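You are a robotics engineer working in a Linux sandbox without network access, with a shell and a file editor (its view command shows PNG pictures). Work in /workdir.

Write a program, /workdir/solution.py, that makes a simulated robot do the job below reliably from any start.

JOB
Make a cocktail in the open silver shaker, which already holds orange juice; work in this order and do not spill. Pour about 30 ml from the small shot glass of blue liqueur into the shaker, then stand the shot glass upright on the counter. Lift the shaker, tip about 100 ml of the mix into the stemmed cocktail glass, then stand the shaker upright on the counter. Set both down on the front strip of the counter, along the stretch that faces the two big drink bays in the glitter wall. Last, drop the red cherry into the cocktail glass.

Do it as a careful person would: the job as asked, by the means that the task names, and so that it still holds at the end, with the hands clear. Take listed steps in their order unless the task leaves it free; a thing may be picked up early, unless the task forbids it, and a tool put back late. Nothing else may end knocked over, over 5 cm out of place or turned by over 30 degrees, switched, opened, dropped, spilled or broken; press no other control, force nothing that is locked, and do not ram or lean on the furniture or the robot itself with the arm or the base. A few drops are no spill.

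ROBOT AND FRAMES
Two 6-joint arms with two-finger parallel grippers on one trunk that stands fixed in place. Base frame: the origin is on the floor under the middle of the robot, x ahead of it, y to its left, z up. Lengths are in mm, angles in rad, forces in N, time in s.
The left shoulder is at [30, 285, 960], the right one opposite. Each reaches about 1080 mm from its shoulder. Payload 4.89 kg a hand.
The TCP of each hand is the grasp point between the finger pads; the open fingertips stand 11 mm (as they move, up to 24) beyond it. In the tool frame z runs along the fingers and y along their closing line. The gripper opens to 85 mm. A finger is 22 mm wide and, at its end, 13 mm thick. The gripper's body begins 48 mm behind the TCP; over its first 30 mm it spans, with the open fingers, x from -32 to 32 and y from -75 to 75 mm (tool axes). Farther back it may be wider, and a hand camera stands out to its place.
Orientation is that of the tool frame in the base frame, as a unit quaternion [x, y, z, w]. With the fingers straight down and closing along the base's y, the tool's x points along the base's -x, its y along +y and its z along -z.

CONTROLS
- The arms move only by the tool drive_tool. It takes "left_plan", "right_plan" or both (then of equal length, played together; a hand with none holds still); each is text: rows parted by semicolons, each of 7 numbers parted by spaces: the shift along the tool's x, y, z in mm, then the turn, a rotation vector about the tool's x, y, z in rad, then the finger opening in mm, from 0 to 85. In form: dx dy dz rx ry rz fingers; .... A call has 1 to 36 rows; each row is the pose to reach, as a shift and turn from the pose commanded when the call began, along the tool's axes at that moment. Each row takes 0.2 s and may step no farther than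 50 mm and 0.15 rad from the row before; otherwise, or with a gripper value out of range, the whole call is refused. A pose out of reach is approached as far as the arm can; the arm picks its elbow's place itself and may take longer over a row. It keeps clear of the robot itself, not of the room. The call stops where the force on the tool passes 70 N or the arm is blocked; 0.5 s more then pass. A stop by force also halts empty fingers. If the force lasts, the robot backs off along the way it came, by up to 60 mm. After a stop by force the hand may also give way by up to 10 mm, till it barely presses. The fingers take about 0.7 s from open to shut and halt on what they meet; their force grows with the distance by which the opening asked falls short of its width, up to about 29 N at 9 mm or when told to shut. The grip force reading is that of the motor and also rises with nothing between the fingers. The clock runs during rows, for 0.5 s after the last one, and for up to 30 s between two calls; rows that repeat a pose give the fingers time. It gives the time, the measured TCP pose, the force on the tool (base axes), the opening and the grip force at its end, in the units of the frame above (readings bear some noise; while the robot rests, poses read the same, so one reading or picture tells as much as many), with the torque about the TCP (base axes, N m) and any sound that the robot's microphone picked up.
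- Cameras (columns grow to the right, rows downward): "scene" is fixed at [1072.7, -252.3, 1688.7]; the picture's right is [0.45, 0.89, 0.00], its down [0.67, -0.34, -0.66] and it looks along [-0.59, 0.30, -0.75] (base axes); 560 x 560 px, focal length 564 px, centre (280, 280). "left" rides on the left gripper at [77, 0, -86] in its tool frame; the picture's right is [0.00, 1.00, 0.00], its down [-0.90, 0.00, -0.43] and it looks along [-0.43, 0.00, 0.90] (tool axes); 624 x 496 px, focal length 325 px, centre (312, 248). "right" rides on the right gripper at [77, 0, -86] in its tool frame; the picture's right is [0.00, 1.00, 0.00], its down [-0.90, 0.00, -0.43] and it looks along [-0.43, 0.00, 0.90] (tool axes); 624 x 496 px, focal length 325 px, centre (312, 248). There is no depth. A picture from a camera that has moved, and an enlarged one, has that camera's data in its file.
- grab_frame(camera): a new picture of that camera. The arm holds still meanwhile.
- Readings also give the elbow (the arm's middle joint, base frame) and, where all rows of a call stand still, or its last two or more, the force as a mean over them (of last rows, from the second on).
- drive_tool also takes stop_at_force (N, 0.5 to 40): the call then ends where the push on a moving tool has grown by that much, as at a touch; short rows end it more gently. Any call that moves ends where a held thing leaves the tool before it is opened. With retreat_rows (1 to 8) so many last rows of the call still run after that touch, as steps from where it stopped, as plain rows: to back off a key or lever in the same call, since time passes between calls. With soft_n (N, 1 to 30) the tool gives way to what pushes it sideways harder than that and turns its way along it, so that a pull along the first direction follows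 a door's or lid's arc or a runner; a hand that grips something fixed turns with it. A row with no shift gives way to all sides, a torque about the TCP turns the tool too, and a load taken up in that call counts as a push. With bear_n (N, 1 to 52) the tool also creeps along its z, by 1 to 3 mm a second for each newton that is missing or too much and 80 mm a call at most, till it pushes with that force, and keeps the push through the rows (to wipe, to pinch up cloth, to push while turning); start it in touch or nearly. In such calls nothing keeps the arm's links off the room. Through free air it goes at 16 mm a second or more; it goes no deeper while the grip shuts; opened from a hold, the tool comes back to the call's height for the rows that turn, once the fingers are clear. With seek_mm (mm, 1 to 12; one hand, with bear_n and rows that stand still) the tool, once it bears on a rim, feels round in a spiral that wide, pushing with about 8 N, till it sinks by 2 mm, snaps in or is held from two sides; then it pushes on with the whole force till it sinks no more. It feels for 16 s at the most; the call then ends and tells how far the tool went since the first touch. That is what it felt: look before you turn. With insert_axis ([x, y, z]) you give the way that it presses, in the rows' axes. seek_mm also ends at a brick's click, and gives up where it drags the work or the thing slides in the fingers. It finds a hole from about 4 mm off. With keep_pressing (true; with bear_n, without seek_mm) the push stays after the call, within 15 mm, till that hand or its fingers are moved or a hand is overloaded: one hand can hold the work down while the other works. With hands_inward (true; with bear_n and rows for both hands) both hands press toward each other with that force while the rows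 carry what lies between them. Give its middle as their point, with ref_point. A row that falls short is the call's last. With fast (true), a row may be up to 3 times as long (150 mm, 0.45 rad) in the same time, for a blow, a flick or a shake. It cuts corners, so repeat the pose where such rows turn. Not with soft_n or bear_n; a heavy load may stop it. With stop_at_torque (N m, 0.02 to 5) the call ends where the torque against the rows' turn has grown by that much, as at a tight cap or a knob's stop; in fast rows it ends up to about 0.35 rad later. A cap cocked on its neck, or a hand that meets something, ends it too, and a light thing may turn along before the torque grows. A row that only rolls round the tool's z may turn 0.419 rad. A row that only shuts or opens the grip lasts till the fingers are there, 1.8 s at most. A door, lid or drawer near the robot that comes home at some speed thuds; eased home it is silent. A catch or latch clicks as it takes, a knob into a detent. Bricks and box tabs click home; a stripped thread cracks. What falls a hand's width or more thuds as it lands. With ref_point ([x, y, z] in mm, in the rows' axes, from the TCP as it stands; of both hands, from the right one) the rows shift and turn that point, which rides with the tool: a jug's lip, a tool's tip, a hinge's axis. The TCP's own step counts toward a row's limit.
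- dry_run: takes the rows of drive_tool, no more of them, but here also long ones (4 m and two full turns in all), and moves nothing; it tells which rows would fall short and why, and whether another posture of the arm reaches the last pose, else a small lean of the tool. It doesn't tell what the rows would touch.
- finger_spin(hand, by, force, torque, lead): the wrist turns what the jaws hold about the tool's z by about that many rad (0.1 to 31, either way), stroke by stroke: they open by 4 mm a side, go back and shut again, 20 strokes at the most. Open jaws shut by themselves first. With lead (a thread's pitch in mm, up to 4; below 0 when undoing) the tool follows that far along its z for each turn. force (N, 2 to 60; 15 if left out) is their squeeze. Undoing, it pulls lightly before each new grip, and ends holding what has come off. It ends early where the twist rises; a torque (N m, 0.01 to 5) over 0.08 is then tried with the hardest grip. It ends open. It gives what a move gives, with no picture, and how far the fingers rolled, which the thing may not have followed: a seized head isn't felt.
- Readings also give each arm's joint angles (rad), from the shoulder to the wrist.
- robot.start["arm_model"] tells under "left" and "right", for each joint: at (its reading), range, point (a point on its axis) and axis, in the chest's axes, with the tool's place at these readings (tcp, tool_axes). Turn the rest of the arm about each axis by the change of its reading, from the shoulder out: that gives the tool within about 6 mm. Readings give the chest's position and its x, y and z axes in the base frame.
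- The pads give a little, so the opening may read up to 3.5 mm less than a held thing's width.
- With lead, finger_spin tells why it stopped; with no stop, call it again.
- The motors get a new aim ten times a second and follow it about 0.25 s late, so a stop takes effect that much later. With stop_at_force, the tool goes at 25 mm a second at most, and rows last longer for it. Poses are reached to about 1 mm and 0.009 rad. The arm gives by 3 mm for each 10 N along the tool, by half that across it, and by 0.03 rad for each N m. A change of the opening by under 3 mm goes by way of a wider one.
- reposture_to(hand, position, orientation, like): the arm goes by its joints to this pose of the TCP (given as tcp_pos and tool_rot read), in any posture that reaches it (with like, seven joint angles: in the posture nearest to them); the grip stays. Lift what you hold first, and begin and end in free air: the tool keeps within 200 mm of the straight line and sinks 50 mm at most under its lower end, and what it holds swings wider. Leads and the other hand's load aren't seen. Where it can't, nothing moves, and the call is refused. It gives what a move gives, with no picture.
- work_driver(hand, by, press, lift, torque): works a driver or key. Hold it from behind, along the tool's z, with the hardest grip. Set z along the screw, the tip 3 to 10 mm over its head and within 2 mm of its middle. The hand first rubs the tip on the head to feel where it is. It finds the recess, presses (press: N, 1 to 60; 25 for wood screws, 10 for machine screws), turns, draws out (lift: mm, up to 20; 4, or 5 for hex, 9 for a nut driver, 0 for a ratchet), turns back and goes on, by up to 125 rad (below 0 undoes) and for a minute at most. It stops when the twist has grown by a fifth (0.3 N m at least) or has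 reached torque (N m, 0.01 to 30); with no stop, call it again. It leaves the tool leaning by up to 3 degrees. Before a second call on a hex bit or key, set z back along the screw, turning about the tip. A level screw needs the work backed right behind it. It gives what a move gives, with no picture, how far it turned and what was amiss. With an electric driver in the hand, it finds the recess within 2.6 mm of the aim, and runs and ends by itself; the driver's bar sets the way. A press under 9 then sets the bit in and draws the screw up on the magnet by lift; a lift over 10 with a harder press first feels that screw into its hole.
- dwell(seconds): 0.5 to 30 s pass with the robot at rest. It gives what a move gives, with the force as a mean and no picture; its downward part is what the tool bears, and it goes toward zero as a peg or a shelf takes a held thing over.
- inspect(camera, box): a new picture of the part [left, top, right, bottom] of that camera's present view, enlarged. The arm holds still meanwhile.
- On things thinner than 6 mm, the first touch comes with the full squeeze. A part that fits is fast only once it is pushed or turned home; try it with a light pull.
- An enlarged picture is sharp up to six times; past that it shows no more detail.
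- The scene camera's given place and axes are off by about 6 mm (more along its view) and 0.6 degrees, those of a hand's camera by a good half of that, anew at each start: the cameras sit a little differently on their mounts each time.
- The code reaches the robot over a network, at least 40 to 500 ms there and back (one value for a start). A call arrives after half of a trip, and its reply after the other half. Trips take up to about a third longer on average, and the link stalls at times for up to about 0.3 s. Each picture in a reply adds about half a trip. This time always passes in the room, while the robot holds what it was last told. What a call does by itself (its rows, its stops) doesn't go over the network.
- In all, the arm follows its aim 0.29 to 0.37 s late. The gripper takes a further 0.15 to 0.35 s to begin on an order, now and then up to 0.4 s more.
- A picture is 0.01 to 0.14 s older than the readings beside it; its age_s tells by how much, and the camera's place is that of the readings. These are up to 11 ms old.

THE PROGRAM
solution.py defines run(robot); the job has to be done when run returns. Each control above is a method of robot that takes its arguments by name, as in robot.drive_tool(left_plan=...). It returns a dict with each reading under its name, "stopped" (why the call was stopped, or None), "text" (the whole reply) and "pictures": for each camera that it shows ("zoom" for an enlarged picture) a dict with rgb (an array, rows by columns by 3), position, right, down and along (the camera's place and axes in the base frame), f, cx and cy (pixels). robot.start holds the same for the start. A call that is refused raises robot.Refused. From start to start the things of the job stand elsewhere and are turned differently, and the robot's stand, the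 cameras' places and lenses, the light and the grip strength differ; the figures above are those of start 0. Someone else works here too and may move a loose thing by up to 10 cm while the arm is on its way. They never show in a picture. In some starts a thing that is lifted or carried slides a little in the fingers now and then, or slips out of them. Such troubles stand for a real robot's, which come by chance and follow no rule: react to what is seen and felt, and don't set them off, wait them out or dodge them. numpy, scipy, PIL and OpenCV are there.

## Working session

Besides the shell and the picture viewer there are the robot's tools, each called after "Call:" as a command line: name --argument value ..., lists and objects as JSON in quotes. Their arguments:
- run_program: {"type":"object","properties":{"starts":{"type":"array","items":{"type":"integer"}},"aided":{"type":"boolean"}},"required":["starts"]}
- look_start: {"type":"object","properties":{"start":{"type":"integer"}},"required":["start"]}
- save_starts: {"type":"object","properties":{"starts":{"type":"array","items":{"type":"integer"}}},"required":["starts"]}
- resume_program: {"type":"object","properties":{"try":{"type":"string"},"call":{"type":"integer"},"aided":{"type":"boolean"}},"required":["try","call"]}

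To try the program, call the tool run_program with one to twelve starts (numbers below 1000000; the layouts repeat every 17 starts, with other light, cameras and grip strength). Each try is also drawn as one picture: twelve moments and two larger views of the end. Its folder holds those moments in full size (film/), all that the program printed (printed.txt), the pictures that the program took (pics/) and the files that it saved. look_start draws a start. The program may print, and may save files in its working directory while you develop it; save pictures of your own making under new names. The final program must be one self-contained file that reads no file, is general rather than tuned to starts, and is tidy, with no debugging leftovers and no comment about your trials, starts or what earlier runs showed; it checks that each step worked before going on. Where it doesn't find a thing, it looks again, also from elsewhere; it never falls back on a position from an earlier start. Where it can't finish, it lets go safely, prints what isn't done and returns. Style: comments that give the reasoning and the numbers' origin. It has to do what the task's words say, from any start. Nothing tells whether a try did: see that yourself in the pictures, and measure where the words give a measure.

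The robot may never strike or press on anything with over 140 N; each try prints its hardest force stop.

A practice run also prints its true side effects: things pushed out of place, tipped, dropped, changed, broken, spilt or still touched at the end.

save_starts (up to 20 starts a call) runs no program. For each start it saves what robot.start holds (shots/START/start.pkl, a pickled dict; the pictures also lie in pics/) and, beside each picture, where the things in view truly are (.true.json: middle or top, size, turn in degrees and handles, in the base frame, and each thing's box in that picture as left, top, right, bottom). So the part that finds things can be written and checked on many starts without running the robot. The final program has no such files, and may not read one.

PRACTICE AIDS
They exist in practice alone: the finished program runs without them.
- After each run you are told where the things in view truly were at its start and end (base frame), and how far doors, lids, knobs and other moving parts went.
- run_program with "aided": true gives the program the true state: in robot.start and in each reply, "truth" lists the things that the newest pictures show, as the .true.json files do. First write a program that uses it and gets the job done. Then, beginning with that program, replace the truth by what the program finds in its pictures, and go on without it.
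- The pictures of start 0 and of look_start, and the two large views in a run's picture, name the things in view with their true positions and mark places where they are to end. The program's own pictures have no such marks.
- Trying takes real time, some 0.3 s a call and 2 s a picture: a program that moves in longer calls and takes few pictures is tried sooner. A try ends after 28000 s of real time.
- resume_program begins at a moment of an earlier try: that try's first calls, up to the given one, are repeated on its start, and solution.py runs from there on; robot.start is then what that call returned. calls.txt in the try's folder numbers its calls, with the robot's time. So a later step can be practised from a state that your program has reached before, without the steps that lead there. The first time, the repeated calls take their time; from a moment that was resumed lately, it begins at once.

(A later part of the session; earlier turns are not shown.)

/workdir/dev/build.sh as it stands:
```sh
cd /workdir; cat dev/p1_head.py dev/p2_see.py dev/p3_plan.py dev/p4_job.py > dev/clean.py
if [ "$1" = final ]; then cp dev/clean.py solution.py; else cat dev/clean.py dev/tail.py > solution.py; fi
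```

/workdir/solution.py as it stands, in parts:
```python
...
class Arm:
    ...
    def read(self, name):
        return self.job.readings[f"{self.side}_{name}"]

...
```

```bash
cd /workdir && cp solution.py dev/solution_024.py && sh dev/build.sh final && python3 -c "import ast;ast.parse(open('solution.py').read())" && cat dev/p1_head.py dev/p2_see.py
```

```text
"""Mix a cocktail: shot glass -> shaker -> stemmed glass, then the cherry.

Units are mm, rad, ml and N in the robot's base frame. The file has four parts:
seeing (rims, colours, liquid levels), the robot's geometry, planning against
what was seen, and the job itself with a check after every step.
"""
import functools
import itertools
import math
from collections import namedtuple

import cv2
import numpy as np
from scipy import ndimage, optimize
from scipy.spatial.transform import Rotation

UP = np.array([0.0, 0.0, 1.0])
rad = math.radians

COUNTER = 820.0  # height of the bar's top over the floor

# Outer shape of the things, as radius over height; the last pair is the rim.
# Measured in rectified side views of each thing.
Shape = namedtuple("Shape", "z r")
SHAPES = {
    "shot glass": Shape((0, 60), (18.5, 24.7)),
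    "shaker": Shape((0, 165), (31.5, 41.2)),
    "cocktail glass": Shape((0, 14, 35, 60, 115, 140), (36, 36, 22, 22, 51, 51)),  # a hull round the stem
    "cherry": Shape((0, 19), (10, 10)),
    "tumbler": Shape((0, 92), (36, 39.5)),
    "jigger": Shape((0, 88), (21, 22)),
}
SHOT, SHAKER, GLASS, CHERRY = "shot glass", "shaker", "cocktail glass", "cherry"
# Radius of the line that a rim draws in a picture: the middle of a glass wall,
# the very edge of a metal one.
RIM_LINE = {SHOT: 23.7, SHAKER: 40.8, GLASS: 50.2, "tumbler": 38.5, "jigger": 21.3}
# The hollow of the two vessels that are poured from. The shot glass has a 14 mm base and
# a wall of 3 to 4 mm, sized so that a full shot is 40 ml, as its weight tells.
HOLLOW = {SHOT: Shape((14, 60), (15.7, 21.5)), SHAKER: Shape((2, 165), (30.7, 40.4))}
# The hollow of the cocktail glass: its outline less a wall of 2.5 mm, checked by weight too.
BOWL = Shape((83, 86, 96, 106, 116, 122, 128, 140), (0, 11.3, 25.3, 36.4, 43.8, 46.7, 48.5, 48.5))

SHOT_ML, DRINK_ML = 30.0, 100.0


class GiveUp(Exception):
    """A step cannot be done, or was seen to have failed for good."""


def height(kind):
    return SHAPES[kind].z[-1]


def radius(kind, z):
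    return np.interp(z, *SHAPES[kind])


def at(xy, z):
    """The point z above the counter at xy."""
    return np.array([xy[0], xy[1], COUNTER + z])


def turn(vector):
    return Rotation.from_rotvec(vector).as_matrix()


def heading(angle):
    return np.array([math.cos(angle), math.sin(angle), 0.0])


def wrap(angle, middle=0.0):
    return (angle - middle + math.pi) % (2 * math.pi) - math.pi + middle


def upright_ml(hollow, level):
    """What an upright vessel holds when filled to this height."""
    z = np.linspace(hollow.z[0], max(level, hollow.z[0]), 200)
    return float(np.mean(math.pi * np.interp(z, *hollow) ** 2) * (z[-1] - z[0])) / 1000


def kept_ml(kind, tilt):
    """What stays in a vessel tilted this far: all below the level of its lip."""
    hollow = HOLLOW[kind]
    z = np.linspace(hollow.z[0], hollow.z[-1], 300)
    r = np.interp(z, *hollow)
    chord = np.clip((hollow.r[-1] - (z[-1] - z) / math.tan(tilt)) / r, -1, 1)
    area = r * r * (np.arccos(chord) - chord * np.sqrt(1 - chord * chord))
    return float(np.mean(area) * (z[-1] - z[0])) / 1000


def tilt_keeping(kind, ml):
    """The tilt at which just this much stays in the vessel."""
    tilts = np.radians(np.arange(86.0, 1.0, -0.5))
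    return float(np.interp(ml, [kept_ml(kind, t) for t in tilts], tilts))


# --------------------------------------------------------------------- seeing

class View:
    """One picture with its camera's pose."""

    def __init__(self, picture, shift=0.0):
        rgb = np.asarray(picture["rgb"], np.float32)
        # The brightest third of any picture is mostly the white counter: it gives the colour cast.
        white = np.median(rgb[rgb.mean(axis=2) >= np.percentile(rgb.mean(axis=2), 67)], axis=0) + 1
        self.rgb = rgb * np.clip(white.mean() / white, 0.75, 1.3)
        self.position = np.asarray(picture["position"], float) + shift
        self.axes = np.array([picture[k] for k in ("right", "down", "along")], float)
        self.f = picture["f"]
        self.centre = np.array([picture["cx"], picture["cy"]], float)
        self.clear = np.ones(self.rgb.shape[:2], np.uint8)  # 0 where the hand is in the way
        self.grey = self.rgb.mean(axis=2)

    def project(self, points):
        d = (np.asarray(points, float) - self.position) @ self.axes.T
        return self.centre + self.f * d[..., :2] / np.maximum(d[..., 2:], 1.0)

    def on_level(self, pixel, z):
        """Where the ray through a pixel meets the level z above the counter."""
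        ray = np.append((np.asarray(pixel) - self.centre) / self.f, 1.0) @ self.axes
        return self.position + ray * (COUNTER + z - self.position[2]) / ray[2]

    def across(self, kind, xy, was):
        """The part of a thing's seeming shift that lies across the line of sight. That part
        is sure, while along the line a slanting view errs by 5 to 10 mm."""
        ray, shift = at(xy, height(kind)) - self.position, np.append(xy - was, 0)
        return shift - ray * (shift @ ray) / (ray @ ray)

    def sample(self, image, points):
        """The image's values at a 2-D array of points; pixel k spans k to k + 1."""
        uv = (self.project(points) - 0.5).astype(np.float32)
        return cv2.remap(image, uv[..., 0], uv[..., 1], cv2.INTER_LINEAR,
                         borderMode=cv2.BORDER_REPLICATE)

    def shows(self, points):
        uv = (self.project(points) - 0.5).astype(np.float32)
        return cv2.remap(self.clear, uv[..., 0], uv[..., 1], cv2.INTER_NEAREST) > 0

    def hide(self, points):
        """Mark the outline of these points as hidden."""
        points = points[(points - self.position) @ self.axes[2] > 5]
        if len(points) > 2:
            uv = np.clip(self.project(points), -20000, 20000).astype(np.int32)
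            cv2.fillConvexPoly(self.clear, cv2.convexHull(uv), 0)


class Grid:
    """A patch of the counter, sampled evenly: rows run along x, columns along y."""

    def __init__(self, low, high, step):
        self.low, self.step = np.asarray(low, float), step
        self.x = np.arange(low[0], high[0], step)
        self.y = np.arange(low[1], high[1], step)

    def points(self, z):
        x, y = np.meshgrid(self.x, self.y, indexing="ij")
        return np.stack([x, y, np.full_like(x, COUNTER + z)], axis=-1)

    def place(self, index):
        return self.low + self.step * np.asarray(index, float)


def mount_error(views, position, rot):
    """Offset of a hand camera from its given place, in the tool's axes.

    The open pads, 115 mm from the lens, move by 3 px for each mm of offset.
    Their outline is fitted to the brightest value of each pixel over several
    pictures, in which the dark pads stand against the white counter. The
    views are those of one hand; position and rot belong to the first.
    """
    view = views[0]
    image = np.log(np.max([v.grey for v in views], axis=0) + 20)
    t = np.linspace(0, 1, 14)[:, None]
    # Edges of the 22 x 37.5 mm pad, each with the way out of it.
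    edges = [((10.0, 44.0, 10.0), (10.0, 49.0, 10.0), (0.5, 0, 0.87)),
             ((6.0, 42.5, 11.0), (-6.0, 42.5, 11.0), (0, -1, 0)),
             ((-11.0, 42.5, 4.0), (-11.0, 42.5, -23.0), (-0.5, -0.87, 0))]
    edge = np.vstack([np.add(a, t * np.subtract(b, a)) for a, b, _ in edges])
    out = np.repeat([o for _, _, o in edges], len(t), axis=0)
    edge, out = (np.vstack([a, a * [1, -1, 1]]) for a in (edge, out))

    def contrast(shifts, reach, smooth):
        outer, inner = (view.sample(smooth, position + (edge + s * out - shifts[:, None]) @ rot.T)
                        for s in (reach, -reach))
        return np.clip(outer - inner, -0.5, 1.2).mean(axis=1)

    best = np.zeros(3)
    for span, reach, blur in ((8.0, 1.2, 2.0), (2.0, 0.6, 1.0), (0.6, 0.5, 1.0)):
        line = np.linspace(-span, span, 15)  # the error is largest along the view
        shifts = best + np.stack(np.meshgrid(line, line, 1.6 * line), axis=-1).reshape(-1, 3)
        score = contrast(shifts, reach, cv2.GaussianBlur(image, (0, 0), blur))
        best = shifts[score.argmax()]
    return best if score.max() > 0.25 else np.zeros(3)


def rim_scores(views, kind, grid):
    """How well a rim of this kind fits at each place of the grid, 0 to 1.

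    Each picture is laid on the level of the rim, where the rim is a circle of
    known size. The score is the share of that circle along which an edge runs,
    of either sign and however faint, so glass counts as much as steel. Only a
    rim at the right height falls on one place in all the views.
    """
    r = RIM_LINE[kind]
    n = int((r + 4) / grid.step) + 2
    pad = n * grid.step
    wide = Grid(grid.low - pad, (grid.x[-1] + pad + 1, grid.y[-1] + pad + 1), grid.step)
    points = wide.points(height(kind))
    i, j = np.mgrid[-n:n + 1, -n:n + 1] * grid.step
    ring = np.exp(-0.5 * ((np.hypot(i, j) - r) / max(0.8, 0.7 * grid.step)) ** 2)
    ring = (ring / ring.sum()).astype(np.float32)
    angle = 2 * np.arctan2(j, i).astype(np.float32)
    along, across, seen = (np.zeros(points.shape[:2], np.float32) for _ in range(3))
    for view in views:
        # Smooth a picture that is finer than the grid, so thin lines are not skipped.
        fine = view.f * grid.step / np.linalg.norm(points.mean(axis=(0, 1)) - view.position)
        image = cv2.GaussianBlur(np.log(view.grey + 25), (0, 0), max(0.5, 0.45 * fine))
        flat = view.sample(image, points)
        shown = cv2.erode(view.shows(points).astype(np.uint8), np.ones((5, 5), np.uint8))
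        gi, gj = (cv2.Sobel(flat, cv2.CV_32F, *k, scale=0.125 / grid.step) for k in ((0, 1), (1, 0)))
        a, b, power = (cv2.GaussianBlur(m, (0, 0), max(0.7, 0.6 / grid.step))
                       for m in (gi * gi - gj * gj, 2 * gi * gj, gi * gi + gj * gj))
        weight = shown / (power + 0.02 ** 2)  # grain and shadows stay under 2 % a mm
        along += a * weight
        across += b * weight
        seen += shown
    fit = cv2.filter2D(along, -1, ring * np.cos(angle)) + cv2.filter2D(across, -1, ring * np.sin(angle))
    cover = cv2.filter2D(seen, -1, ring)
    # A place seen only in part, or by few of several views, counts for less.
    score = fit / (np.maximum(cover, 0.6) + (0.3 if len(views) > 1 else 0.0))
    return score[n:n + len(grid.x), n:n + len(grid.y)]


def peaks(score, grid, least, apart, most):
    """The best places of a score map, as (xy, score), between the grid's points."""
    score, found = score.copy(), []
    ii, jj = np.indices(score.shape)
    while len(found) < most and score.max() > least:
        i, j = np.unravel_index(score.argmax(), score.shape)
        distance = np.hypot(ii - i, jj - j) * grid.step
        weight = np.maximum(score - 0.88 * score[i, j], 0) * (distance < 4)
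        found.append((grid.place(ndimage.center_of_mass(weight)), float(score[i, j])))
        score[distance < apart] = 0
    return found


def colour_mask(view, kind):
    """Pixels of the deep blue liqueur or the red cherry; ratios outlast a colour cast."""
    r, g, b = cv2.split(cv2.GaussianBlur(view.rgb, (0, 0), 0.7))
    if kind == SHOT:
        mask = b > 1.3 * np.maximum(r, g) + 4  # in the hand's shadow it is a dull navy
    else:
        # The cherry is deep red only in its middle. Cork and wood have less blue than green.
        core, pale = (r > 2.3 * g + 12) & (r > 2.0 * b + 12), (r > 1.3 * np.maximum(g, b) + 4) & (g < 1.2 * b + 4)
        mask = ndimage.binary_propagation(core, mask=core | pale)
    return (mask & (view.clear > 0)).astype(np.uint8)


def blueness(rgb):
    return (rgb[..., 2] - rgb[..., :2].max(axis=-1)) / (rgb[..., 2] + 15)


def colour_spots(view, kind, z):
    """Patches of a thing's colour, as (xy on level z, width in mm, light share round it).

    A patch is measured by the largest circle within it, so a mirror image that hangs on does no harm.
    """
    mask = colour_mask(view, kind)
    mask = cv2.morphologyEx(mask, cv2.MORPH_CLOSE, np.ones((3 + 2 * int(view.f / 300),) * 2, np.uint8))
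    light = view.grey > 0.4 * np.percentile(view.grey, 85)
    spots = []
    for border in cv2.findContours(mask, cv2.RETR_EXTERNAL, cv2.CHAIN_APPROX_NONE)[0]:
        if len(border) < 8:
            continue
        patch = cv2.fillPoly(np.zeros_like(mask), [cv2.convexHull(border) if kind == SHOT else border], 1)
        inside, outside = (cv2.distanceTransform(m, cv2.DIST_L2, 5) for m in (patch, 1 - patch))
        row, column = ndimage.center_of_mass(np.maximum(inside - 0.75 * inside.max(), 0))
        point = view.on_level((column + 0.5, row + 0.5), z)
        depth, pixels = (point - view.position) @ view.axes[2], 2 * float(inside.max())
        around = (outside > 0.25 * pixels) & (outside < 0.7 * pixels) & (view.clear > 0)
        if depth > 0 and around.any():
            spots.append((point[:2], pixels * depth / view.f, float(light[around].mean())))
    return spots


def colour_places(views, kind, low, high, expected=None):
    """Where the views show the liqueur or the cherry within a box; what most of them show comes first."""
    # The size and the light counter round it rule out knobs, buttons and mirror images.
    # Right at the expected place the hand's shadow may darken the counter.
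    z, widths, least = (36.0, (17, 60), 0.2) if kind == SHOT else (9.5, (13, 26), 0.35)
    places = np.array([xy for view in views for xy, width, light in colour_spots(view, kind, z)
                       if widths[0] < width < widths[1] and np.all(xy > low) and np.all(xy < high)
                       and (light > least or (expected is not None and np.linalg.norm(xy - expected) < 15))])
    found = []
    while len(places):
        together = np.linalg.norm(places[:, None] - places, axis=2) < 18
        group = together[together.sum(axis=1).argmax()]
        found.append(np.median(places[group], axis=0))
        places = places[~group]
    return found


def find(views, kind, low, high, expected=None, others=()):
    """The place of one of the job's things within a box, or None.

    True rims score 0.5 to 0.85. Chance fits reach 0.5 in one view, but only 0.35 over
    six, so the more views there are, the less is asked. From a single place another
    rim, at another height, can look just like this one, so the others, given as
    (kind, xy), are blanked where they appear in its size.
    """
    if kind == CHERRY:
        places = colour_places(views, kind, low, high, expected)
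        if expected is not None:
            places.sort(key=lambda xy: np.linalg.norm(xy - expected))
        return places[0] if places else None
    if kind != SHOT:
        grid = Grid(low, high, 1.0 if len(views) == 1 else 1.5)
        score, places = rim_scores(views, kind, grid), grid.points(0)[..., :2]
        for other, xy in others:
            if len(views) == 1:
                eye = views[0].position
                scale = (eye[2] - COUNTER - height(kind)) / (eye[2] - COUNTER - height(other))
                if abs(scale * RIM_LINE[other] - RIM_LINE[kind]) > 0.25 * RIM_LINE[kind]:
                    continue
                xy = eye[:2] + scale * (xy - eye[:2])
            score[np.linalg.norm(places - xy, axis=2) < 22] = 0
        if expected is not None:
            score += 0.2 * np.clip(2 - np.linalg.norm(places - expected, axis=2) / 12, 0, 1)
        found = peaks(score, grid, np.interp(len(views), (1, 2, 6), (0.63, 0.55, 0.43)), 30, 1)
    elif len(views) == 1:
        found = [fit_standing(views[0], kind, xy) for xy in colour_places(views, kind, low, high)]
        found += [fit_standing(views[0], kind, expected)] if expected is not None else []
    else:
        grids = [Grid(xy - 24, xy + 24, 0.7) for xy in colour_places(views, kind, low, high)]
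        found = [peak for grid in grids for peak in peaks(rim_scores(views, kind, grid), grid, 0.3, 30, 1)]
    xy, score = max(found, key=lambda peak: peak[1], default=(None, 0.0))
    return xy if score > 0.35 else None  # the blue has vouched for the shot glass already


def front_edge(views):
    """The x of the counter's front edge: where dark floor and doors give way to white."""
    grid = Grid((380, -500), (800, 600), 2.0)
    points, edges = grid.points(0), []
    for view in views:
        flat, shown = view.sample(view.grey, points), view.shows(points)
        if shown.sum() < 1000:
            continue
        light = flat > 0.45 * np.percentile(flat[shown], 85)
        for j in range(0, len(grid.y), 5):
            for i in np.flatnonzero(light[1:, j] & ~light[:-1, j]) + 1:
                # 10 mm dark, then 50 mm light: a drawer's handle is far thinner.
                if i >= 5 and shown[i - 5:i + 25, j].all() and light[i:i + 25, j].all():
                    if not light[i - 5:i, j].any():
                        edges.append(grid.x[i])
                    break
    return float(np.median(edges)) if len(edges) > 20 else None


def bay_stretch(view):
    """The y from and to which the two big drink bays reach, or None.

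    They are dark openings 640 mm wide and up to 530 mm over the counter, with
    a bright pillar of 130 mm between them and at either side. That pattern is
    sought along the wall, and at the wall's distance.
    """
    y = np.arange(-1400.0, 2000.0, 10.0)
    yy, zz = np.meshgrid(y, COUNTER + np.arange(130.0, 480.0, 10.0))
    offset = np.abs(np.arange(-820.0, 821.0, 10.0))
    parts = [offset < 60, (offset > 715), (offset > 80) & (offset < 690), (offset > 590) & (offset < 700)]
    pattern = sum(sign * part / part.sum() for sign, part in zip((1, 1, -1, -1), parts)) / 2
    best = (0.0, None)
    for wall in np.arange(1700.0, 2700.0, 40.0):
        points = np.stack([np.full_like(yy, wall), yy, zz], axis=-1)
        band = np.log(view.sample(view.grey, points) + 10).mean(axis=0)
        whole = np.correlate(view.shows(points).mean(axis=0) > 0.7, np.ones(len(pattern)), "valid") == len(pattern)
        score = np.correlate(band, pattern, "valid") * whole
        best = max(best, (score.max(), y[score.argmax() + len(pattern) // 2]), key=lambda b: b[0])
    return (best[1] - 705, best[1] + 705) if best[0] > 0.8 else None


def low_clutter(views, grid):
    """Height of the flat things (spoon, coasters, control box) over the grid.

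    A place is taken where every view that sees it shows something dark, coloured
    or sharp-edged; what a tall thing merely hides differs between the views.
    The height is a bound: steep from the outline inward, up to the 45 mm of
    the control box, the tallest of them.
    """
    points = grid.points(5)
    free, seen = (np.zeros(points.shape[:2], bool) for _ in range(2))
    for view in views:
        flat, shown = view.sample(view.rgb, points), view.shows(points)
        if shown.sum() < 1000:
            continue
        flat = flat / np.percentile(flat[shown], 70, axis=0)
        grey = flat.mean(axis=2)
        tint = np.ptp(flat, axis=2) / (flat.max(axis=2) + 0.05)
        log = np.log(grey + 0.1)
        edge = cv2.morphologyEx(log, cv2.MORPH_CLOSE, np.ones((7, 7), np.uint8)) - log
        # Grey counts only beside black, as on the control box's side: else it is a shadow.
        black = ndimage.binary_opening(grey < 0.3, np.ones((7, 7)))
        taken = (grey < 0.3) | (tint > 0.25) | (edge > 0.25)
        taken |= (grey < 0.6) & ndimage.binary_dilation(black, iterations=int(30 / grid.step))
        taken = ndimage.binary_closing(taken, np.ones((5, 5)))
        free |= shown & ~ndimage.binary_dilation(taken)
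        seen |= shown
    taken = ndimage.binary_fill_holes(seen & ~free)
    taken = ndimage.binary_opening(taken, np.ones((2, 2)))
    inward = (ndimage.distance_transform_edt(taken) - 1) * grid.step
    return np.where(taken, np.clip(2.5 * inward, 3, 45), 0.0), seen


def bowl_level(view, xy):
    """How high the drink stands in the cocktail glass, seen in over the near rim.

    The far wall is followed upward along a fan of lines; the level is where
    the drink's yellow ends on most of them. None for an empty glass.
    """
    away = math.atan2(xy[1] - view.position[1], xy[0] - view.position[0])
    fan = np.array([heading(away + a) for a in np.radians(np.arange(-60, 61, 4))])
    z = np.arange(88.0, 139.0, 0.25)
    wall = at(xy, 0) + z[:, None, None] * UP + np.interp(z, *BOWL)[:, None, None] * fan
    r, g, b = np.moveaxis(view.sample(cv2.GaussianBlur(view.rgb, (0, 0), 1.0), wall), -1, 0)
    # The mix has next to no blue; the cork of a coaster behind it has half as much as red.
    yellow = np.clip(((np.minimum(r, g) - b) / (np.maximum(r, g) + 15) - 0.3) / 0.2, 0, 1)
    reach = 16  # rows: 4 mm below the level must be yellow, 4 mm above it not
    step = ndimage.correlate1d(yellow, np.r_[np.ones(reach), 0, -np.ones(reach)] / reach, axis=0)
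    sure = step.max(axis=0) > 0.5
    return float(np.median(z[step.argmax(axis=0)][sure])) if sure.sum() >= 8 else None


def shot_level(view, foot, rot):
    """How high the liqueur stands in the upright shot glass, seen from its side, or None.

    The level is where the blue ends on the near wall. The surface may look blue too,
    but its far edge curves the other way, so a wide fan of lines tells them apart. For a
    low camera the dark wall behind dulls the blue as well, but least on the outer lines.
    """
    toward = rot.T @ (view.position - foot)
    fan = np.array([heading(math.atan2(toward[1], toward[0]) + a) for a in np.radians(np.arange(-64, 65, 4))])
    z = np.arange(16.0, 60.0, 0.25)
    out = (radius(SHOT, z) - 2)[:, None, None] * fan
    slant = out @ rot[2] / rot[2, 2]  # the surface stays level where the glass leans
    rgb = view.sample(view.rgb, foot + (out + (z[:, None] - slant)[..., None] * UP) @ rot.T)
    blue = np.clip(blueness(rgb), 0, 1)
    below_less_above = np.r_[np.ones(6), 0, -np.ones(6)] / 6
    fade = ndimage.correlate1d(blue, below_less_above, axis=0)
    edge = np.abs(ndimage.correlate1d(np.log(rgb + 20), below_less_above, axis=0)).max(axis=2)
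    score = (np.clip(fade, -0.3, 0.3) + np.minimum(edge, 0.4) * (np.roll(blue, 6, axis=0) > 0.08)).mean(axis=1)
    outer = np.minimum(np.hstack([blue[:, :4], blue[:, -4:]]), 0.4).mean(axis=1) * (toward[2] < height(SHOT) + 22)
    # Blue there, 1.5 to 4.5 mm higher, speaks against a level. The top 3 mm are the rim's own lines.
    score = np.array([score[k] - outer[k + 6:k + 18].mean() for k in np.flatnonzero(z < 57)])
    return float(z[score.argmax()]) if score.max() > 0.2 else None


def outline(kind, eye):
    """The lines that a vessel draws for an eye in its own frame, as points and directions,
    20 to a line: its two sides, the near rim, the far rim and the foot."""
    toward, far, top = math.atan2(eye[1], eye[0]), math.hypot(eye[0], eye[1]), height(kind)
    flare, t = (radius(kind, top) - radius(kind, 0)) / top, np.linspace(-1, 1, 20)
    aside = math.acos(min((radius(kind, 0) + flare * eye[2]) / far, 0.9))
    inset = 0.8 if kind == SHOT else 0.3  # glass edges are rounded, so their lines lie a little inside
    lines = [[(z * UP + (radius(kind, z) - inset) * heading(a), flare * heading(a) + UP)
              for z in top * (0.5 + 0.45 * t)] for a in (toward - aside, toward + aside)]
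    arcs = [(top - inset, radius(kind, top) - inset, toward + 0.9 * aside * t),
            (top - inset, RIM_LINE[kind], toward + math.pi + (1.2 if kind == SHOT else 1.8) * t),
            (inset, radius(kind, 0) - inset, toward + 0.8 * aside * t)]
    lines += [[(z * UP + r * heading(a), heading(a + math.pi / 2)) for a in angles] for z, r, angles in arcs]
    return np.array(lines).reshape(-1, 2, 3).transpose(1, 0, 2)


def lattice(*lines):
    return np.stack(np.meshgrid(*lines), axis=-1).reshape(-1, len(lines))


class OutlineFit:
    """Scores poses of a vessel near a given one by how its outline lies on a picture's edges.

    A move from the given pose is a shift along the vessel's x, y and z, and a turn
    about its x and y round a pivot.
    """

    def __init__(self, view, kind, foot, rot, pivot):
        self.view, self.kind, self.foot, self.rot, self.pivot = view, kind, foot, rot, pivot
        points, self.ways = outline(kind, rot.T @ (view.position - foot))
        self.points = points + rot.T @ (foot - pivot)
        log = cv2.GaussianBlur(np.log(view.rgb + 25), (0, 0), 0.9)
        gu, gv = (cv2.Sobel(log, cv2.CV_32F, *k, scale=0.125) for k in ((1, 0), (0, 1)))
        tensor = np.dstack([m.mean(axis=2) for m in (gu * gu - gv * gv, 2 * gu * gv, gu * gu + gv * gv)])
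        tensor = cv2.GaussianBlur(tensor, (0, 0), 1.0)
        sharp = tensor[..., :2] / (tensor[..., 2:] + 0.025 ** 2)
        self.edges = {blur: cv2.GaussianBlur(sharp, (0, 0), blur) for blur in (3.0, 1.5, 0.7)}
        self.blue = cv2.GaussianBlur(np.clip(5 * blueness(view.rgb) - 0.3, 0, 1), (0, 0), 1.5)

    def score(self, moves, blur):
        """0 to 1 for each move; it is high only if every line fits."""
        view = self.view
        axes = self.rot @ Rotation.from_rotvec(np.column_stack([moves[:, 3:], 0 * moves[:, 0]])).as_matrix()
        p, q = (self.pivot + moves[:, None, :3] @ self.rot.T + a @ axes.transpose(0, 2, 1)
                for a in (self.points, self.points + self.ways))
        du, dv = np.moveaxis(view.project(q) - view.project(p), -1, 0)
        a, b = np.moveaxis(view.sample(self.edges[blur], p), -1, 0)
        shown = np.all((view.project(p) > 0) & (view.project(p) < view.grey.shape[::-1]), axis=-1)
        if self.kind == SHAKER:  # steel hides its far rim from an eye below it
            over = np.sum((view.position - p[:, 60]) * axes[:, :, 2], axis=1)
            shown[:, 60:80] &= over[:, None] > 0
        fit = shown * (a * (dv * dv - du * du) - 2 * b * du * dv) / (du * du + dv * dv + 1e-6)
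        fit, shown = (m.reshape(len(moves), -1, 20).sum(axis=2) for m in (fit, shown))
        each = (fit + 0.35) / (shown + 1)  # a line out of sight counts as a fair fit
        if self.kind == SHOT:
            # The glass is full of lines, inner ones too. But the blue begins 14 mm over its foot,
            # stays within its sides, and ends 6 mm or more under its rim.
            up, sides = axes[:, None, :, 2], p[:, :40]
            outward = np.repeat([1, -1], 20)[:, None] * (p[:, :1] - p[:, 20:21]) / (2 * radius(SHOT, 0))
            above, below, beside, brim = (view.sample(self.blue, points).mean(axis=1) for points in (
                p[:, -20:] + 17 * up, p[:, -20:] + 10 * up, sides + 2 * outward, (sides - 3 * outward)[:, 19::20]))
            each = np.column_stack([each, above - below, 1 - 2 * beside, 1 - brim])
        return np.exp(np.log(np.maximum(each, 0) + 0.1).mean(axis=1)) - 0.1

    def climb(self, move, steps):
        """(score, move) at the top next to a move, going by shrinking shares of these steps."""
        near = lattice(*[(0, -step, step) if step else (0,) for step in steps])
        for size, blur in ((0.7, 3.0), (0.7, 1.5), (0.5, 1.5), (0.5, 1.5), (0.25, 0.7), (0.25, 0.7)):
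            scores = self.score(move + size * near, blur)
            move = move + size * near[scores.argmax()]
        return float(scores.max()), move

    def pose(self, move):
        axes = self.rot @ turn(np.append(move[3:], 0))
        return self.pivot + self.rot @ move[:3] + axes @ self.rot.T @ (self.foot - self.pivot), axes


def fit_standing(view, kind, xy):
    """(xy, score) of a vessel that stands within 24 mm of xy."""
    fit, line = OutlineFit(view, kind, at(xy, 0), np.eye(3), at(xy, 0)), np.arange(-24.0, 25.0, 1.5)
    moves = lattice(line, line, [0], [0], [0])
    score, move = fit.climb(moves[fit.score(moves, 1.5).argmax()], (1, 1, 0, 0, 0))
    return xy + move[:2], score


def fit_held(view, kind, foot, rot, pivot, settled):
    """Where a held vessel is now, as (foot, axes), given where it was; None if it is not seen.

    Between the pads it can slide, and swing about the pivot, but hardly move along their
    closing line, its own y. Staying, sliding and sliding with a swing are tried in turn,
    and each must fit clearly better than the simpler ones to be believed.

    A small shift and a small swing look alike. So staying allows for a shift only
    until the vessel's place in the hand is settled, and from then on for a swing.
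    """
    fit = OutlineFit(view, kind, foot, rot, pivot)
    if settled:
        moves = lattice([0], [0], [0], [0], rad(1) * np.arange(-12, 13))
        scores = fit.score(moves, 1.5) - 0.003 * np.degrees(np.abs(moves[:, 4]))
        move = moves[scores.argmax()]
        found = [(fit.climb(move, (0.7, 0.6, 0.7, rad(1), 0))[0], move)]
    else:
        found = [fit.climb(np.zeros(5), (1.5, 0.6, 1.0, rad(1), 0))]
    for swings in ([0.0], rad(4) * np.arange(-7, 8)):
        tops = []
        for low in range(-36, 12, 6):
            moves = lattice(np.arange(-9, 10, 3), [0], (low, low + 2, low + 4), rad(3.5) * np.arange(-2, 3), swings)
            steps = (3, 1, 2, rad(3.5), rad(4) * (len(swings) > 1))
            tops.append(fit.climb(moves[fit.score(moves, 3.0).argmax()], steps))
        found.append(max(tops, key=lambda top: top[0]))
    score, move = max(((score - 0.1 * k, move) for k, (score, move) in enumerate(found)), key=lambda f: f[0])
    return fit.pose(move) if score > 0.25 else None
```

```bash
cd /workdir && cat dev/p3_plan.py
```

```text
# ------------------------------------------------------- the robot's geometry

# The left arm of robot.start["arm_model"]; the right one is its mirror image.
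SHOULDER = np.array([60.0, 420.0, 960.0])
UPPER_ARM, FOREARM, WRIST_OFFSET, WRIST, TOOL = 425.0, 392.0, 134.0, 100.0, 242.0
JOINT_LOW = np.array([-2.967, -1.658, 0.035, -1.152, -2.967, -3.054])
JOINT_HIGH = np.array([2.967, 1.955, 2.862, 4.765, 2.967, 3.054])
MIRROR = np.diag([1.0, -1.0, 1.0])
CAMERA, CAMERA_LEAN = np.array([77.0, 0.0, -86.0]), rad(25.5)
OPEN = 85.0

Pose = namedtuple("Pose", "p R")
# A held thing: the middle of its foot and its axes, in the tool's frame.
Load = namedtuple("Load", "kind offset rot")


def tool_rot(azimuth, pitch, flipped):
    """Fingers toward an azimuth and pitched down. In the wrist's flipped posture,
    which suits a level hand, the camera is on top; otherwise it is underneath."""
    z = math.cos(pitch) * heading(azimuth) - math.sin(pitch) * UP
    x = (math.sin(pitch) * heading(azimuth) + math.cos(pitch) * UP) * (1 if flipped else -1)
    return np.column_stack([x, np.cross(z, x), z])


def shifted(pose, shift):
    return Pose(pose.p + shift, pose.R)


def solve_arm(side, flipped, pose):
    """Joint angles for a pose and balls (x, y, z, radius) round the links, or None."""
    mirror = np.eye(3) if side == "left" else MIRROR
    p, rot = mirror @ pose.p, mirror @ pose.R @ mirror
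    wrist = p - TOOL * rot[:, 2]
    w = wrist - SHOULDER
    span = math.hypot(w[0], w[1])
    if span < WRIST_OFFSET + 50:
        return None
    pan = math.atan2(w[1], w[0]) + math.asin(WRIST_OFFSET / span)
    out, across = heading(pan), heading(pan + math.pi / 2)
    # In the arm's plane the wrist turns about y, x and z in turn.
    q = np.array([out, across, UP]) @ rot * [-1, 1, -1]
    a, b, c = math.atan2(q[0, 2], q[2, 2]), math.asin(np.clip(-q[1, 2], -1, 1)), math.atan2(q[1, 0], q[1, 1])
    if flipped:
        a, b, c = a + math.pi, -math.pi - b, c + math.pi
    u, v = w @ out - WRIST * math.cos(a), w[2] + WRIST * math.sin(a)
    cosine = (u * u + v * v - UPPER_ARM ** 2 - FOREARM ** 2) / (2 * UPPER_ARM * FOREARM)
    if abs(cosine) > 1:
        return None
    bend = math.acos(cosine)
    lift = math.atan2(u, v) - math.atan2(FOREARM * math.sin(bend), UPPER_ARM + FOREARM * math.cos(bend))
    joints = np.array([-pan, lift, bend, wrap(lift + bend - a, 1.8), wrap(b + math.pi / 2), wrap(c)])
    elbow = SHOULDER + UPPER_ARM * (math.sin(lift) * out + math.cos(lift) * UP)
    end = SHOULDER + u * out + v * UP
    knee = end - WRIST_OFFSET * across
    inner = -WRIST_OFFSET * across
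    balls = [(SHOULDER, 75), (SHOULDER + inner, 75), ((SHOULDER + elbow) / 2 + inner, 55),
             (elbow + inner, 70), (elbow, 70)]
    balls += [(elbow + t * (end - elbow), 45) for t in (0.25, 0.45, 0.65, 0.82)]
    balls += [(end, 56), ((end + knee) / 2, 48), (knee, 56), ((knee + wrist) / 2, 46), (wrist, 52),
              (p - 190 * rot[:, 2], 42), (p - 145 * rot[:, 2], 44)]
    return joints, np.array([[*(mirror @ centre), r] for centre, r in balls])


def joint_room(joints):
    """The least angle to a joint's end, a stretched elbow or a wrist in line."""
    return min((joints - JOINT_LOW).min(), (JOINT_HIGH - joints).min(),
               joints[2] - 0.2, abs(math.sin(joints[4])) - 0.25)


def fingertip(opening):
    """The fingers swing on arcs, so they reach farther beyond the TCP as they shut."""
    return float(np.interp(opening, (0, 20, 47, 71, 85), (24, 23.5, 20.5, 15.5, 11)))


@functools.lru_cache(maxsize=None)
def hand_parts(opening):
    """Points on the boxes that bound the hand, in the tool's frame, the fingers first.

    Sizes are from the robot's description and from pictures of the hand; the
    knuckles stay 75 mm out however far the fingers shut.
    """
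    gap, tip = opening / 2, fingertip(opening)
    side = [((-11, 11), (gap, gap + 13), (tip - 38, tip)),
            ((-14, 14), (gap, gap + 18), (tip - 50, tip - 32)),
            ((-19, 19), (gap - 6, gap + 32), (tip - 68, tip - 46)),
            ((-14, 14), (42, 75), (-95, -40))]
    boxes = [(x, (s * y[0], s * y[1]), z) for x, y, z in side for s in (1, -1)]
    boxes += [((-32, 32), (-42, 42), (-80, -48)), ((-38, 38), (-42, 42), (-130, -80)),
              ((-70, -38), (-24, 24), (-135, -80)), ((60, 98), (-16, 16), (-120, -78))]
    parts = []
    for k, box in enumerate(boxes):
        lines = [np.linspace(a, b, int(abs(b - a) / (13 if k < 2 else 22)) + 2) for a, b in box]
        parts.append(np.stack(np.meshgrid(*lines), axis=-1).reshape(-1, 3))
    return parts


@functools.lru_cache(maxsize=None)
def skin(kind):
    """Points on a thing's outside, in its own frame."""
    rings = np.linspace(0, height(kind), int(height(kind) / 16) + 2)
    return np.array([z * UP + radius(kind, z) * heading(a)
                     for z in rings for a in np.linspace(0, 2 * math.pi, 16, endpoint=False)])


def load_points(load, pose):
    return pose.p + (load.offset + skin(load.kind) @ load.rot.T) @ pose.R.T


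def holding_at(load, foot, rot):
    """The tool's pose that puts a held thing's foot and axes there."""
    tool = rot @ load.rot.T
    return Pose(foot - tool @ load.offset, tool)


def pour_pose(load, azimuth, side, lip, tilt):
    """The held vessel tilted toward azimuth + side, the low point of its rim at lip."""
    way = heading(azimuth + side)
    lean = turn(tilt * np.cross(UP, way))
    foot = lip - lean @ (height(load.kind) * UP + SHAPES[load.kind].r[-1] * way)
    return holding_at(load, foot, lean @ turn(azimuth * UP))


def between(a, b, other_way=False):
    """A straight move as (function of 0..1, length, angle); it swings about the
    vertical as far as it can, so what is held upright stays upright."""
    x, y, z, w = Rotation.from_matrix(b.R @ a.R.T).as_quat()
    swing = wrap(2 * math.atan2(z, w))
    if other_way:
        swing -= math.copysign(2 * math.pi, swing)
    rest = Rotation.from_matrix(turn(-swing * UP) @ b.R @ a.R.T).as_rotvec()
    return (lambda t: Pose(a.p + t * (b.p - a.p), turn(t * swing * UP) @ turn(t * rest) @ a.R),
            float(np.linalg.norm(b.p - a.p)), math.hypot(swing, np.linalg.norm(rest)))


# ------------------------------------------------------------------- planning

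# How an arm is set for a move: its posture, the fingers' opening, what it holds.
Setup = namedtuple("Setup", "side flipped opening load")
# A grasp: the poses on the way in, the last being the hold, and the first move with the thing.
Grasp = namedtuple("Grasp", "setup load way lift")
Pour = namedtuple("Pour", "azimuth side raised")

CEILING = 1560.0  # the bottles hang from about 1650 mm up
BLOCKED = -1000.0
TILT_CLEAR = rad(55)  # the shaker, about a quarter full, stays dry-lipped up to here
SHOT_TILT_MOST, SHAKER_TILT_MOST = rad(69), rad(85)


def park_pose(setup):
    """High up before the arm's own shoulder, clear of the counter and the other arm."""
    y = 430.0 if setup.side == "left" else -430.0
    if setup.load and setup.load.kind != CHERRY:
        return holding_at(setup.load, at((600, 0.8 * y), 210), np.eye(3))
    if setup.flipped:
        return Pose(np.array([520.0, 0.8 * y, 1150.0]), tool_rot(0, 0.55, True))
    return Pose(np.array([450.0, y, 1210.0]), tool_rot(0, rad(90), False))


def arm_balls(setup, pose):
    """Balls round an arm with its hand and load, for the other arm to keep off."""
    hand = [(0, 0, -15, 58), (0, 40, -60, 48), (0, -40, -60, 48), (-25, 0, -105, 55), (75, 0, -100, 35)]
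    hand = np.array(hand, float)
    if setup.load:
        z = np.linspace(0, height(setup.load.kind), 4)
        centres = setup.load.offset + np.outer(z, setup.load.rot[:, 2])
        hand = np.vstack([hand, np.column_stack([centres, radius(setup.load.kind, z) + 4])])
    hand[:, :3] = pose.p + hand[:, :3] @ pose.R.T
    solved = solve_arm(setup.side, setup.flipped, pose)
    return np.vstack([solved[1], hand]) if solved else hand


def ball_gap(a, b):
    return float((np.linalg.norm(a[:, None, :3] - b[:, :3], axis=2) - a[:, 3:] - b[:, 3]).min())


def bearing(side, xy):
    """The azimuth in which an arm points when its wrist is near xy."""
    sign = 1 if side == "left" else -1
    x, y = xy[0] - SHOULDER[0], sign * xy[1] - SHOULDER[1]
    return sign * (math.atan2(y, x) + math.asin(WRIST_OFFSET / math.hypot(x, y)))


def camera_pose(target, azimuth, elevation, distance, flipped):
    """The tool's pose whose camera has the target 14 degrees above its middle, clear of the fingers."""
    lean = (CAMERA_LEAN - rad(14)) * (-1 if flipped else 1)
    rot = tool_rot(azimuth, elevation + lean, flipped)
    ray = math.cos(elevation) * heading(azimuth) - math.sin(elevation) * UP
    return Pose(target - distance * ray - rot @ CAMERA, rot)


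class Bar:
    """What is known of the counter, and the plans that fit among the things on it."""

    def __init__(self, edge, bays):
        self.edge, self.bays = edge, bays
        self.low, self.high = np.array([edge - 10, -600.0]), np.array([edge + 500, 700.0])
        self.grid = Grid(self.low, self.high, 2.0)
        self.things = {}  # the job's things that stand on the counter: kind -> xy
        self.others = []  # (kind, xy) of the tumblers and the jigger
        self.flat = []  # (height, distance over the grid to what is flat and that high)
        self.seen = None  # which places of the grid some picture has shown
        self.failed = []  # holds that the hand could not get to

    def rims(self, but):
        """(kind, xy) of all that stands here and has a rim, but for one thing."""
        return [(kind, xy) for kind, xy in [*self.things.items(), *self.others] if kind not in (but, CHERRY)]

    def map_clutter(self, views):
        grid = Grid(self.low, self.high, 1.5)
        self.others = [(kind, xy) for kind in ("tumbler", "jigger")
                       for xy, _ in peaks(rim_scores(views, kind, grid), grid, 0.42, 40, 5)
                       if all(np.linalg.norm(xy - place) > 25 for place in self.things.values())]
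        heights, self.seen = low_clutter(views, self.grid)
        xy = self.grid.points(0)[..., :2]
        heights[xy[..., 0] < self.edge + 25] = 0
        for kind, place in self.things.items():  # these move, and have shapes of their own
            heights[np.linalg.norm(xy - place, axis=2) < (15 if kind == CHERRY else 45)] = 0
        self.flat = [(top, ndimage.distance_transform_edt(heights <= under) * self.grid.step)
                     for under, top in ((0, 6), (6, 16), (16, 30), (30, 45)) if (heights > under).any()]

    def gap_to_things(self, balls, skip=()):
        """The least distance from these balls to anything that stands on the counter."""
        balls = balls[balls[:, 2] - balls[:, 3] < COUNTER + height(SHAKER) + 45]
        if len(balls) == 0:
            return 45.0
        xy, z, r = balls[:, :2], balls[:, 2] - COUNTER, balls[:, 3]
        gap = 45.0
        for kind, place in [t for t in self.things.items() if t[0] not in skip] + self.others:
            side = np.hypot(*(xy - place).T) - radius(kind, z)
            over = z - height(kind)
            apart = np.where((side > 0) & (over > 0), np.hypot(side, over), np.maximum(side, over))
            gap = min(gap, (apart - r).min())
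        index = np.round((xy - self.low) / self.grid.step).astype(int)
        i, j = np.clip(index, 0, (len(self.grid.x) - 1, len(self.grid.y) - 1)).T
        for top, distance in self.flat:
            apart = np.where(distance[i, j] > 0, np.hypot(distance[i, j], np.maximum(z - top, 0)), z - top)
            gap = min(gap, (apart - r).min())
        return float(gap)

    def room(self, setup, poses, skip=(), rival=None):
        """The tightest clearance over some poses, up to 45 mm; BLOCKED if out of reach.

        Things named in skip are meant to be approached. rival is the other arm's balls.
        The fingers and the load may touch the counter; the rest of the arm may not.
        """
        solved = []
        for pose in poses:
            solved.append(solve_arm(setup.side, setup.flipped, pose))
            if solved[-1] is None or joint_room(solved[-1][0]) < 0.08:
                return BLOCKED
        parts = hand_parts(round(setup.opening))
        hand, fingers = np.vstack(parts), len(parts[0]) + len(parts[1])
        gap = 45.0
        for pose, (joints, links) in zip(poses, solved):
            points = pose.p + hand @ pose.R.T
            if setup.load:
                points = np.vstack([load_points(setup.load, pose), points])
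            balls = np.vstack([np.column_stack([points, np.zeros(len(points))]), links[5:]])
            body = balls[len(points) - len(hand) + fingers:]
            gap = min(gap, self.gap_to_things(balls, skip), (body[:, 2] - body[:, 3]).min() - COUNTER,
                      CEILING - (links[:, 2] + links[:, 3]).max(),
                      ball_gap(balls[:len(points):3], links[:10]) - 10,  # hand against its own arm
                      ball_gap(links[11:], links[:3]))
            if rival is not None:
                gap = min(gap, ball_gap(arm_balls(setup, pose), rival) - 25)
            if gap < -20:
                break
        return gap

    def merit(self, setup, poses, skip=(), rival=None, enough=20.0):
        """Clearance up to what is enough, with a little for being far from the joints' ends."""
        gap = self.room(setup, poses, skip, rival)
        if gap < -20:
            return BLOCKED
        ease = min(joint_room(solve_arm(setup.side, setup.flipped, pose)[0]) for pose in poses)
        return min(gap, enough) + 10 * (min(ease, 0.5) - 0.5)

    def route(self, setup, start, goal, rival):
        """Straight legs from start to goal: direct, or over the things; None if there is none.

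        The way keeps 20 mm from everything if it can, and near a tight end as much as that end has.
        Under a carried vessel 40 mm more stay free, since it may slide down in the fingers.
        """
        setups = [setup]
        if setup.load and setup.load.kind != CHERRY:
            sunk = setup.load._replace(offset=setup.load.offset - 40 * setup.load.rot[:, 2])
            setups.append(setup._replace(load=sunk))
        ends = [[(max(self.room(s, [pose], (), rival), -30), pose.p) for pose in (start, goal)] for s in setups]
        if ends[0][1][0] < min(self.room(setup, [goal]), 3):
            return None  # the other arm is there
        raised = [[shifted(pose, max(top - pose.p[2], 0) * UP) for pose in (start, goal)]
                  for top in (1010.0, 1070.0, 1130.0, 1200.0)]
        choices = [[start, goal]] + [[start, a, b, goal] for a, b in raised]
        # Far out the arm cannot rise much, so it may have to draw in or straighten the hand on the way up.
        choices.append([start, shifted(start, 60 * UP), park_pose(setup), goal])
        for a, b in raised[:2]:
            choices.append([start, shifted(start, 50 * UP), Pose(a.p, goal.R), b, goal])
            choices.append([start, a, Pose(b.p, start.R), shifted(goal, 50 * UP), goal])

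        def free(leg, margin, widening):
            move, length, angle = leg
            for pose in map(move, np.linspace(0, 1, int(max(length / 25, angle / 0.12)) + 2)[1:]):
                for s, both in zip(setups, ends):
                    need = min(margin, *(room - 2 + widening * np.linalg.norm(pose.p - p) for room, p in both))
                    if self.room(s, [pose], (), rival) < need:
                        return False
            return True

        for care, stops in itertools.product(((20, 0.15), (14, 0.0), (7, 0.0)), choices):
            legs = []
            for a, b in zip(stops, stops[1:]):
                leg = next((leg for leg in (between(a, b), between(a, b, True)) if free(leg, *care)), None)
                if leg is None:
                    break
                legs.append(leg)
            else:
                return [leg for leg in legs if leg[1] > 0.3 or leg[2] > 0.003]
        return None

    def grasp(self, side, kind, azimuth, pitch, level):
        """The grasp of a thing with the TCP, or for the cherry the tips, at a level over the counter."""
        xy, flipped = self.things[kind], kind == SHAKER
        rot = tool_rot(azimuth, pitch, flipped)
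        p, z = at(xy, level), rot[:, 2]
        if kind == CHERRY:  # the tips reach past its middle, their lowest corner 2.5 mm over the counter
            past = 7 + 4 * math.cos(pitch)
            p = p - (fingertip(19) - past) * z + (past * math.sin(pitch) + 11 * math.cos(pitch) - 7) * UP
        load = Load(kind, rot.T @ (at(xy, 0) - p), rot.T @ turn(azimuth * UP))
        # The hand stops twice on its way in: for a wide look, and where its tips are just clear.
        if kind == SHAKER:  # the camera must stay over the rim to judge how far off that is
            stops = [at(xy, 185) - 70 * heading(azimuth), at(xy, 135) - 58 * heading(azimuth)]
        else:
            stops = [p - 85 * z, p - (52 if kind == SHOT else 30) * z]
        # The cherry may lie under the cocktail glass's bowl, so it leaves the way the hand came.
        lift = -45 * z if kind == CHERRY else 40 * UP
        return Grasp(Setup(side, flipped, 48.0 if kind == CHERRY else OPEN, None), load,
                     [Pose(stop, rot) for stop in (*stops, p)], lift)

    def grasp_merit(self, grasp, rival):
        look, near, hold = grasp.way
        poses = [hold, shifted(hold, (near.p - hold.p) / 2), near, look]
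        poses += [shifted(hold, share * grasp.lift) for share in (1, 2.7)]
        merit = self.merit(grasp.setup, poses, (grasp.load.kind,), rival)
        alike = sum(length < 15 and angle < rad(25) for _, length, angle in (between(hold, f) for f in self.failed))
        # The hand's boxes are some mm too big, so an overlap may be tried, but it weighs threefold.
        return merit + 2 * min(merit, 0) - 10 * alike

    def pour_poses(self, load, pour, tilts):
        """The tool's poses at these tilts of a pour into the vessel that is next in line."""
        way, poses = heading(pour.azimuth + pour.side), []
        for tilt in tilts:
            degrees = math.degrees(tilt)
            if load.kind == SHOT:
                # A thin stream clings to the wall and leaves from the foot, and drops fly
                # 20 mm ahead. So both lip and foot are kept over the 81 mm mouth, the foot
                # 7 mm above it.
                ahead = np.interp(degrees, (0, 15, 25, 40, 47, 55), (14, 6, 8, 16, 17, 14))
                over = 7 + height(SHOT) * math.cos(tilt) - 6.2 * math.sin(tilt)
                lip = at(self.things[SHAKER], height(SHAKER) + over)
            else:
                # The stream lands 12 mm ahead of the lip; the foot swings back before the lip sinks.
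                # On this path the lower finger passes the rim by 12 mm, and upright it hangs
                # 20 mm to the side of the glass.
                ahead = np.interp(degrees, (0, 30, 55, 70, 80), (-62, -36, -24, -15, -10))
                over = np.interp(degrees, (0, 30, 55, 70, 80), (190, 120, 60, 31, 22))
                lip = at(self.things[GLASS], height(GLASS) + over)
            poses.append(pour_pose(load, pour.azimuth, pour.side, lip + ahead * way + pour.raised * UP, tilt))
        return poses

    def best_pour(self, setup, rival, near=None, rolls=(90, -90)):
        """(merit, Pour) for the vessel in the hand; near is the azimuth that the hand has now."""
        kind = setup.load.kind
        reach = bearing(setup.side, self.things[SHAKER if kind == SHOT else GLASS])
        if kind == SHOT:
            # Out between the fingers. Tipping a little aside leans the hand, for more reach;
            # one finger then dips by 0.4 mm a degree, and half of that is made up for.
            choices = [(Pour(reach + rad(a), rad(s), 0.2 * abs(s)), 0.2 * abs(s))
                       for s in (0, 20, -20, 35, -35) for a in range(-165, 180, 15)]
            tilts, enough = np.linspace(0, SHOT_TILT_MOST, 6), 12.0
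        else:
            # A roll of the wrist, so that the lower finger bears the weight.
            choices = [(Pour(reach + rad(a), rad(s), up), 0.3 * up + 0.03 * abs(a))
                       for up in (0.0, 10.0, 20.0) for s in rolls for a in range(-50, 51, 10)]
            tilts, enough = np.radians((0, 15, 30, 42, 50, 56, 62, 70, 78, 85)), 12.0
        best = (BLOCKED, None)
        for pour, cost in choices:
            if near is not None:
                cost += abs(wrap(pour.azimuth - near))
            if enough - cost <= best[0]:
                continue
            poses = self.pour_poses(setup.load, pour, tilts)
            if kind == SHOT:  # the glass is meant to come within 7 mm, the hand is not
                poses.append(shifted(poses[0], 60 * UP))
            merit = self.merit(setup._replace(load=None) if kind == SHOT else setup, poses, (), rival, enough)
            best = max(best, (merit - cost, pour), key=lambda b: b[0])
        return best

    def best_drop(self, setup, rival):
        """(merit, pose) with the cherry just over the drink, 117 mm up, in the middle of the glass."""
        best, xy = (BLOCKED, None), self.things[GLASS]
        for pitch in (90, 75, 60):
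            for a in (0, 30, -30):
                rot = tool_rot(bearing(setup.side, xy) + rad(a), rad(pitch), False)
                middle = setup.load.offset + 9.5 * setup.load.rot[:, 2]
                pose = Pose(at(xy, 138) - rot @ middle, rot)
                merit = self.merit(setup, [pose, shifted(pose, 70 * UP)], (GLASS,), rival)
                best = max(best, (merit - 0.2 * (90 - pitch) - 0.02 * abs(a), pose), key=lambda b: b[0])
        return best

    def best_grasp(self, kind, rivals):
        """The grasp that leaves most room, of those from which the thing can also be used."""
        # The shaker is held just over its middle, so that the camera sees its rim; higher only
        # to pass over a neighbour. The shot glass is held steeply, so no finger is under its lip.
        styles = {SHOT: [(60, 33, 0), (52, 33, 3), (72, 33, 4)],
                  SHAKER: [(0, 92, 0), (6, 98, 3), (8, 112, 6)],
                  CHERRY: [(90 - lean, 9.5, lean / 4) for lean in (0, 12, 24, 36, 45)]}[kind]
        swings = range(-60, 61, 10) if kind == SHAKER else range(-150, 151, 15)
        best = (-35.0, None)
        for side in ("right", "left") if kind == CHERRY else ("left", "right"):
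            reach = bearing(side, self.things[kind])
            for pitch, level, cost in styles:
                if 20 - cost <= best[0] + 1:
                    continue
                grasps = [self.grasp(side, kind, reach + rad(a), rad(pitch), level) for a in swings]
                merit, grasp = max(((self.grasp_merit(g, rivals[side]) - 0.02 * abs(a), g)
                                    for g, a in zip(grasps, swings)), key=lambda b: b[0])
                if merit - cost <= best[0] + 1:
                    continue
                held = grasp.setup._replace(load=grasp.load, opening=2 * radius(kind, level))
                place = self.things.pop(kind)
                use = (self.best_drop(held, rivals[side])[0] - 20 if kind == CHERRY
                       else self.best_pour(held, rivals[side])[0] - 12)
                self.things[kind] = place
                best = max(best, (merit - cost + use, grasp), key=lambda b: b[0])
        return best[1]

    def on_strip(self, xy, margin=0.0):
        """Whether xy is on the front strip before the bays, which begins 30 mm in from the edge."""
        return (self.edge + 65 + margin <= xy[0] <= self.edge + 350 - margin
                and self.bays[0] + 60 + margin <= xy[1] <= self.bays[1] - 60 - margin)

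    def best_stand(self, setup, near, azimuth, rival):
        """The pose in which to stand the held vessel on a free spot of the strip."""
        kind, spots = setup.load.kind, []
        for x in self.edge + np.arange(100.0, 261.0, 20.0):
            for y in np.arange(-400.0, 601.0, 25.0):
                xy = np.array([x, y])
                i, j = np.round((xy - self.low) / self.grid.step).astype(int)
                if not (self.on_strip(xy, 30) and self.seen[i, j]):
                    continue
                free = self.gap_to_things(np.column_stack([at(xy, 0) + skin(kind), np.zeros(len(skin(kind)))]))
                # Leave the hands room at what is still to be used.
                later = [k for k in (SHAKER, GLASS, CHERRY) if k in self.things]
                crowd = sum(max(0, 230 - np.linalg.norm(xy - self.things[k])) for k in later)
                if free > 25:
                    spots.append((0.1 * crowd + 0.02 * np.linalg.norm(xy - near) - 0.3 * free, xy))
        best = (BLOCKED, None)
        for cost, xy in sorted(spots, key=lambda s: s[0]):
            if 20 - cost <= best[0] + 1:
                break
            reach = bearing(setup.side, xy)
            for a in [azimuth] + [reach + rad(s) for s in (0, 35, -35, 70, -70, 110, -110)]:
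                pose = holding_at(setup.load, at(xy, 0), turn(a * UP))
                merit = min(self.merit(setup, [pose, shifted(pose, 120 * UP)], (), rival),
                            self.merit(setup._replace(load=None, opening=OPEN),
                                       [pose, shifted(pose, -75 * pose.R[:, 2])], (), rival))
                if merit > 5:
                    best = max(best, (merit - cost - abs(wrap(a - azimuth)), pose), key=lambda b: b[0])
        return best[1]

    def best_watch(self, setup, pourer, pour):
        """(merit, pose) for the free hand, to see into the cocktail glass past the pouring arm."""
        poses = self.pour_poses(pourer.load, pour, np.radians((0, 30, 55, 70, 85)))
        rival = np.vstack([arm_balls(pourer, pose) for pose in poses])
        screen = np.vstack([arm_balls(pourer, pose) for pose in poses[2:]])
        xy = self.things[GLASS]
        target, reach = at(xy, height(GLASS)), bearing(setup.side, xy)
        rim = [target + 45 * heading(a) - 10 * UP for a in np.arange(12) * math.pi / 6]
        best = (BLOCKED, None)
        for distance in (300, 370, 450, 550, 680):
            if -0.03 * (distance - 300) < best[0]:
                break
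            for a in range(-90, 91, 15):
                pose = camera_pose(target, reach + rad(a), rad(32), distance, setup.flipped)
                merit = self.merit(setup, [pose], (), rival, 30.0) - 30
                if merit < -25:
                    continue
                lens = pose.p + pose.R @ CAMERA
                rays = [np.column_stack([np.linspace(lens, point, 20)[1:], np.zeros(19)]) for point in rim]
                hidden = sum(ball_gap(ray, screen) < 0 for ray in rays)
                merit -= 4 * hidden + 0.03 * (distance - 300) + 0.02 * abs(a)
                best = max(best, (merit, pose), key=lambda b: b[0])
        return best
```

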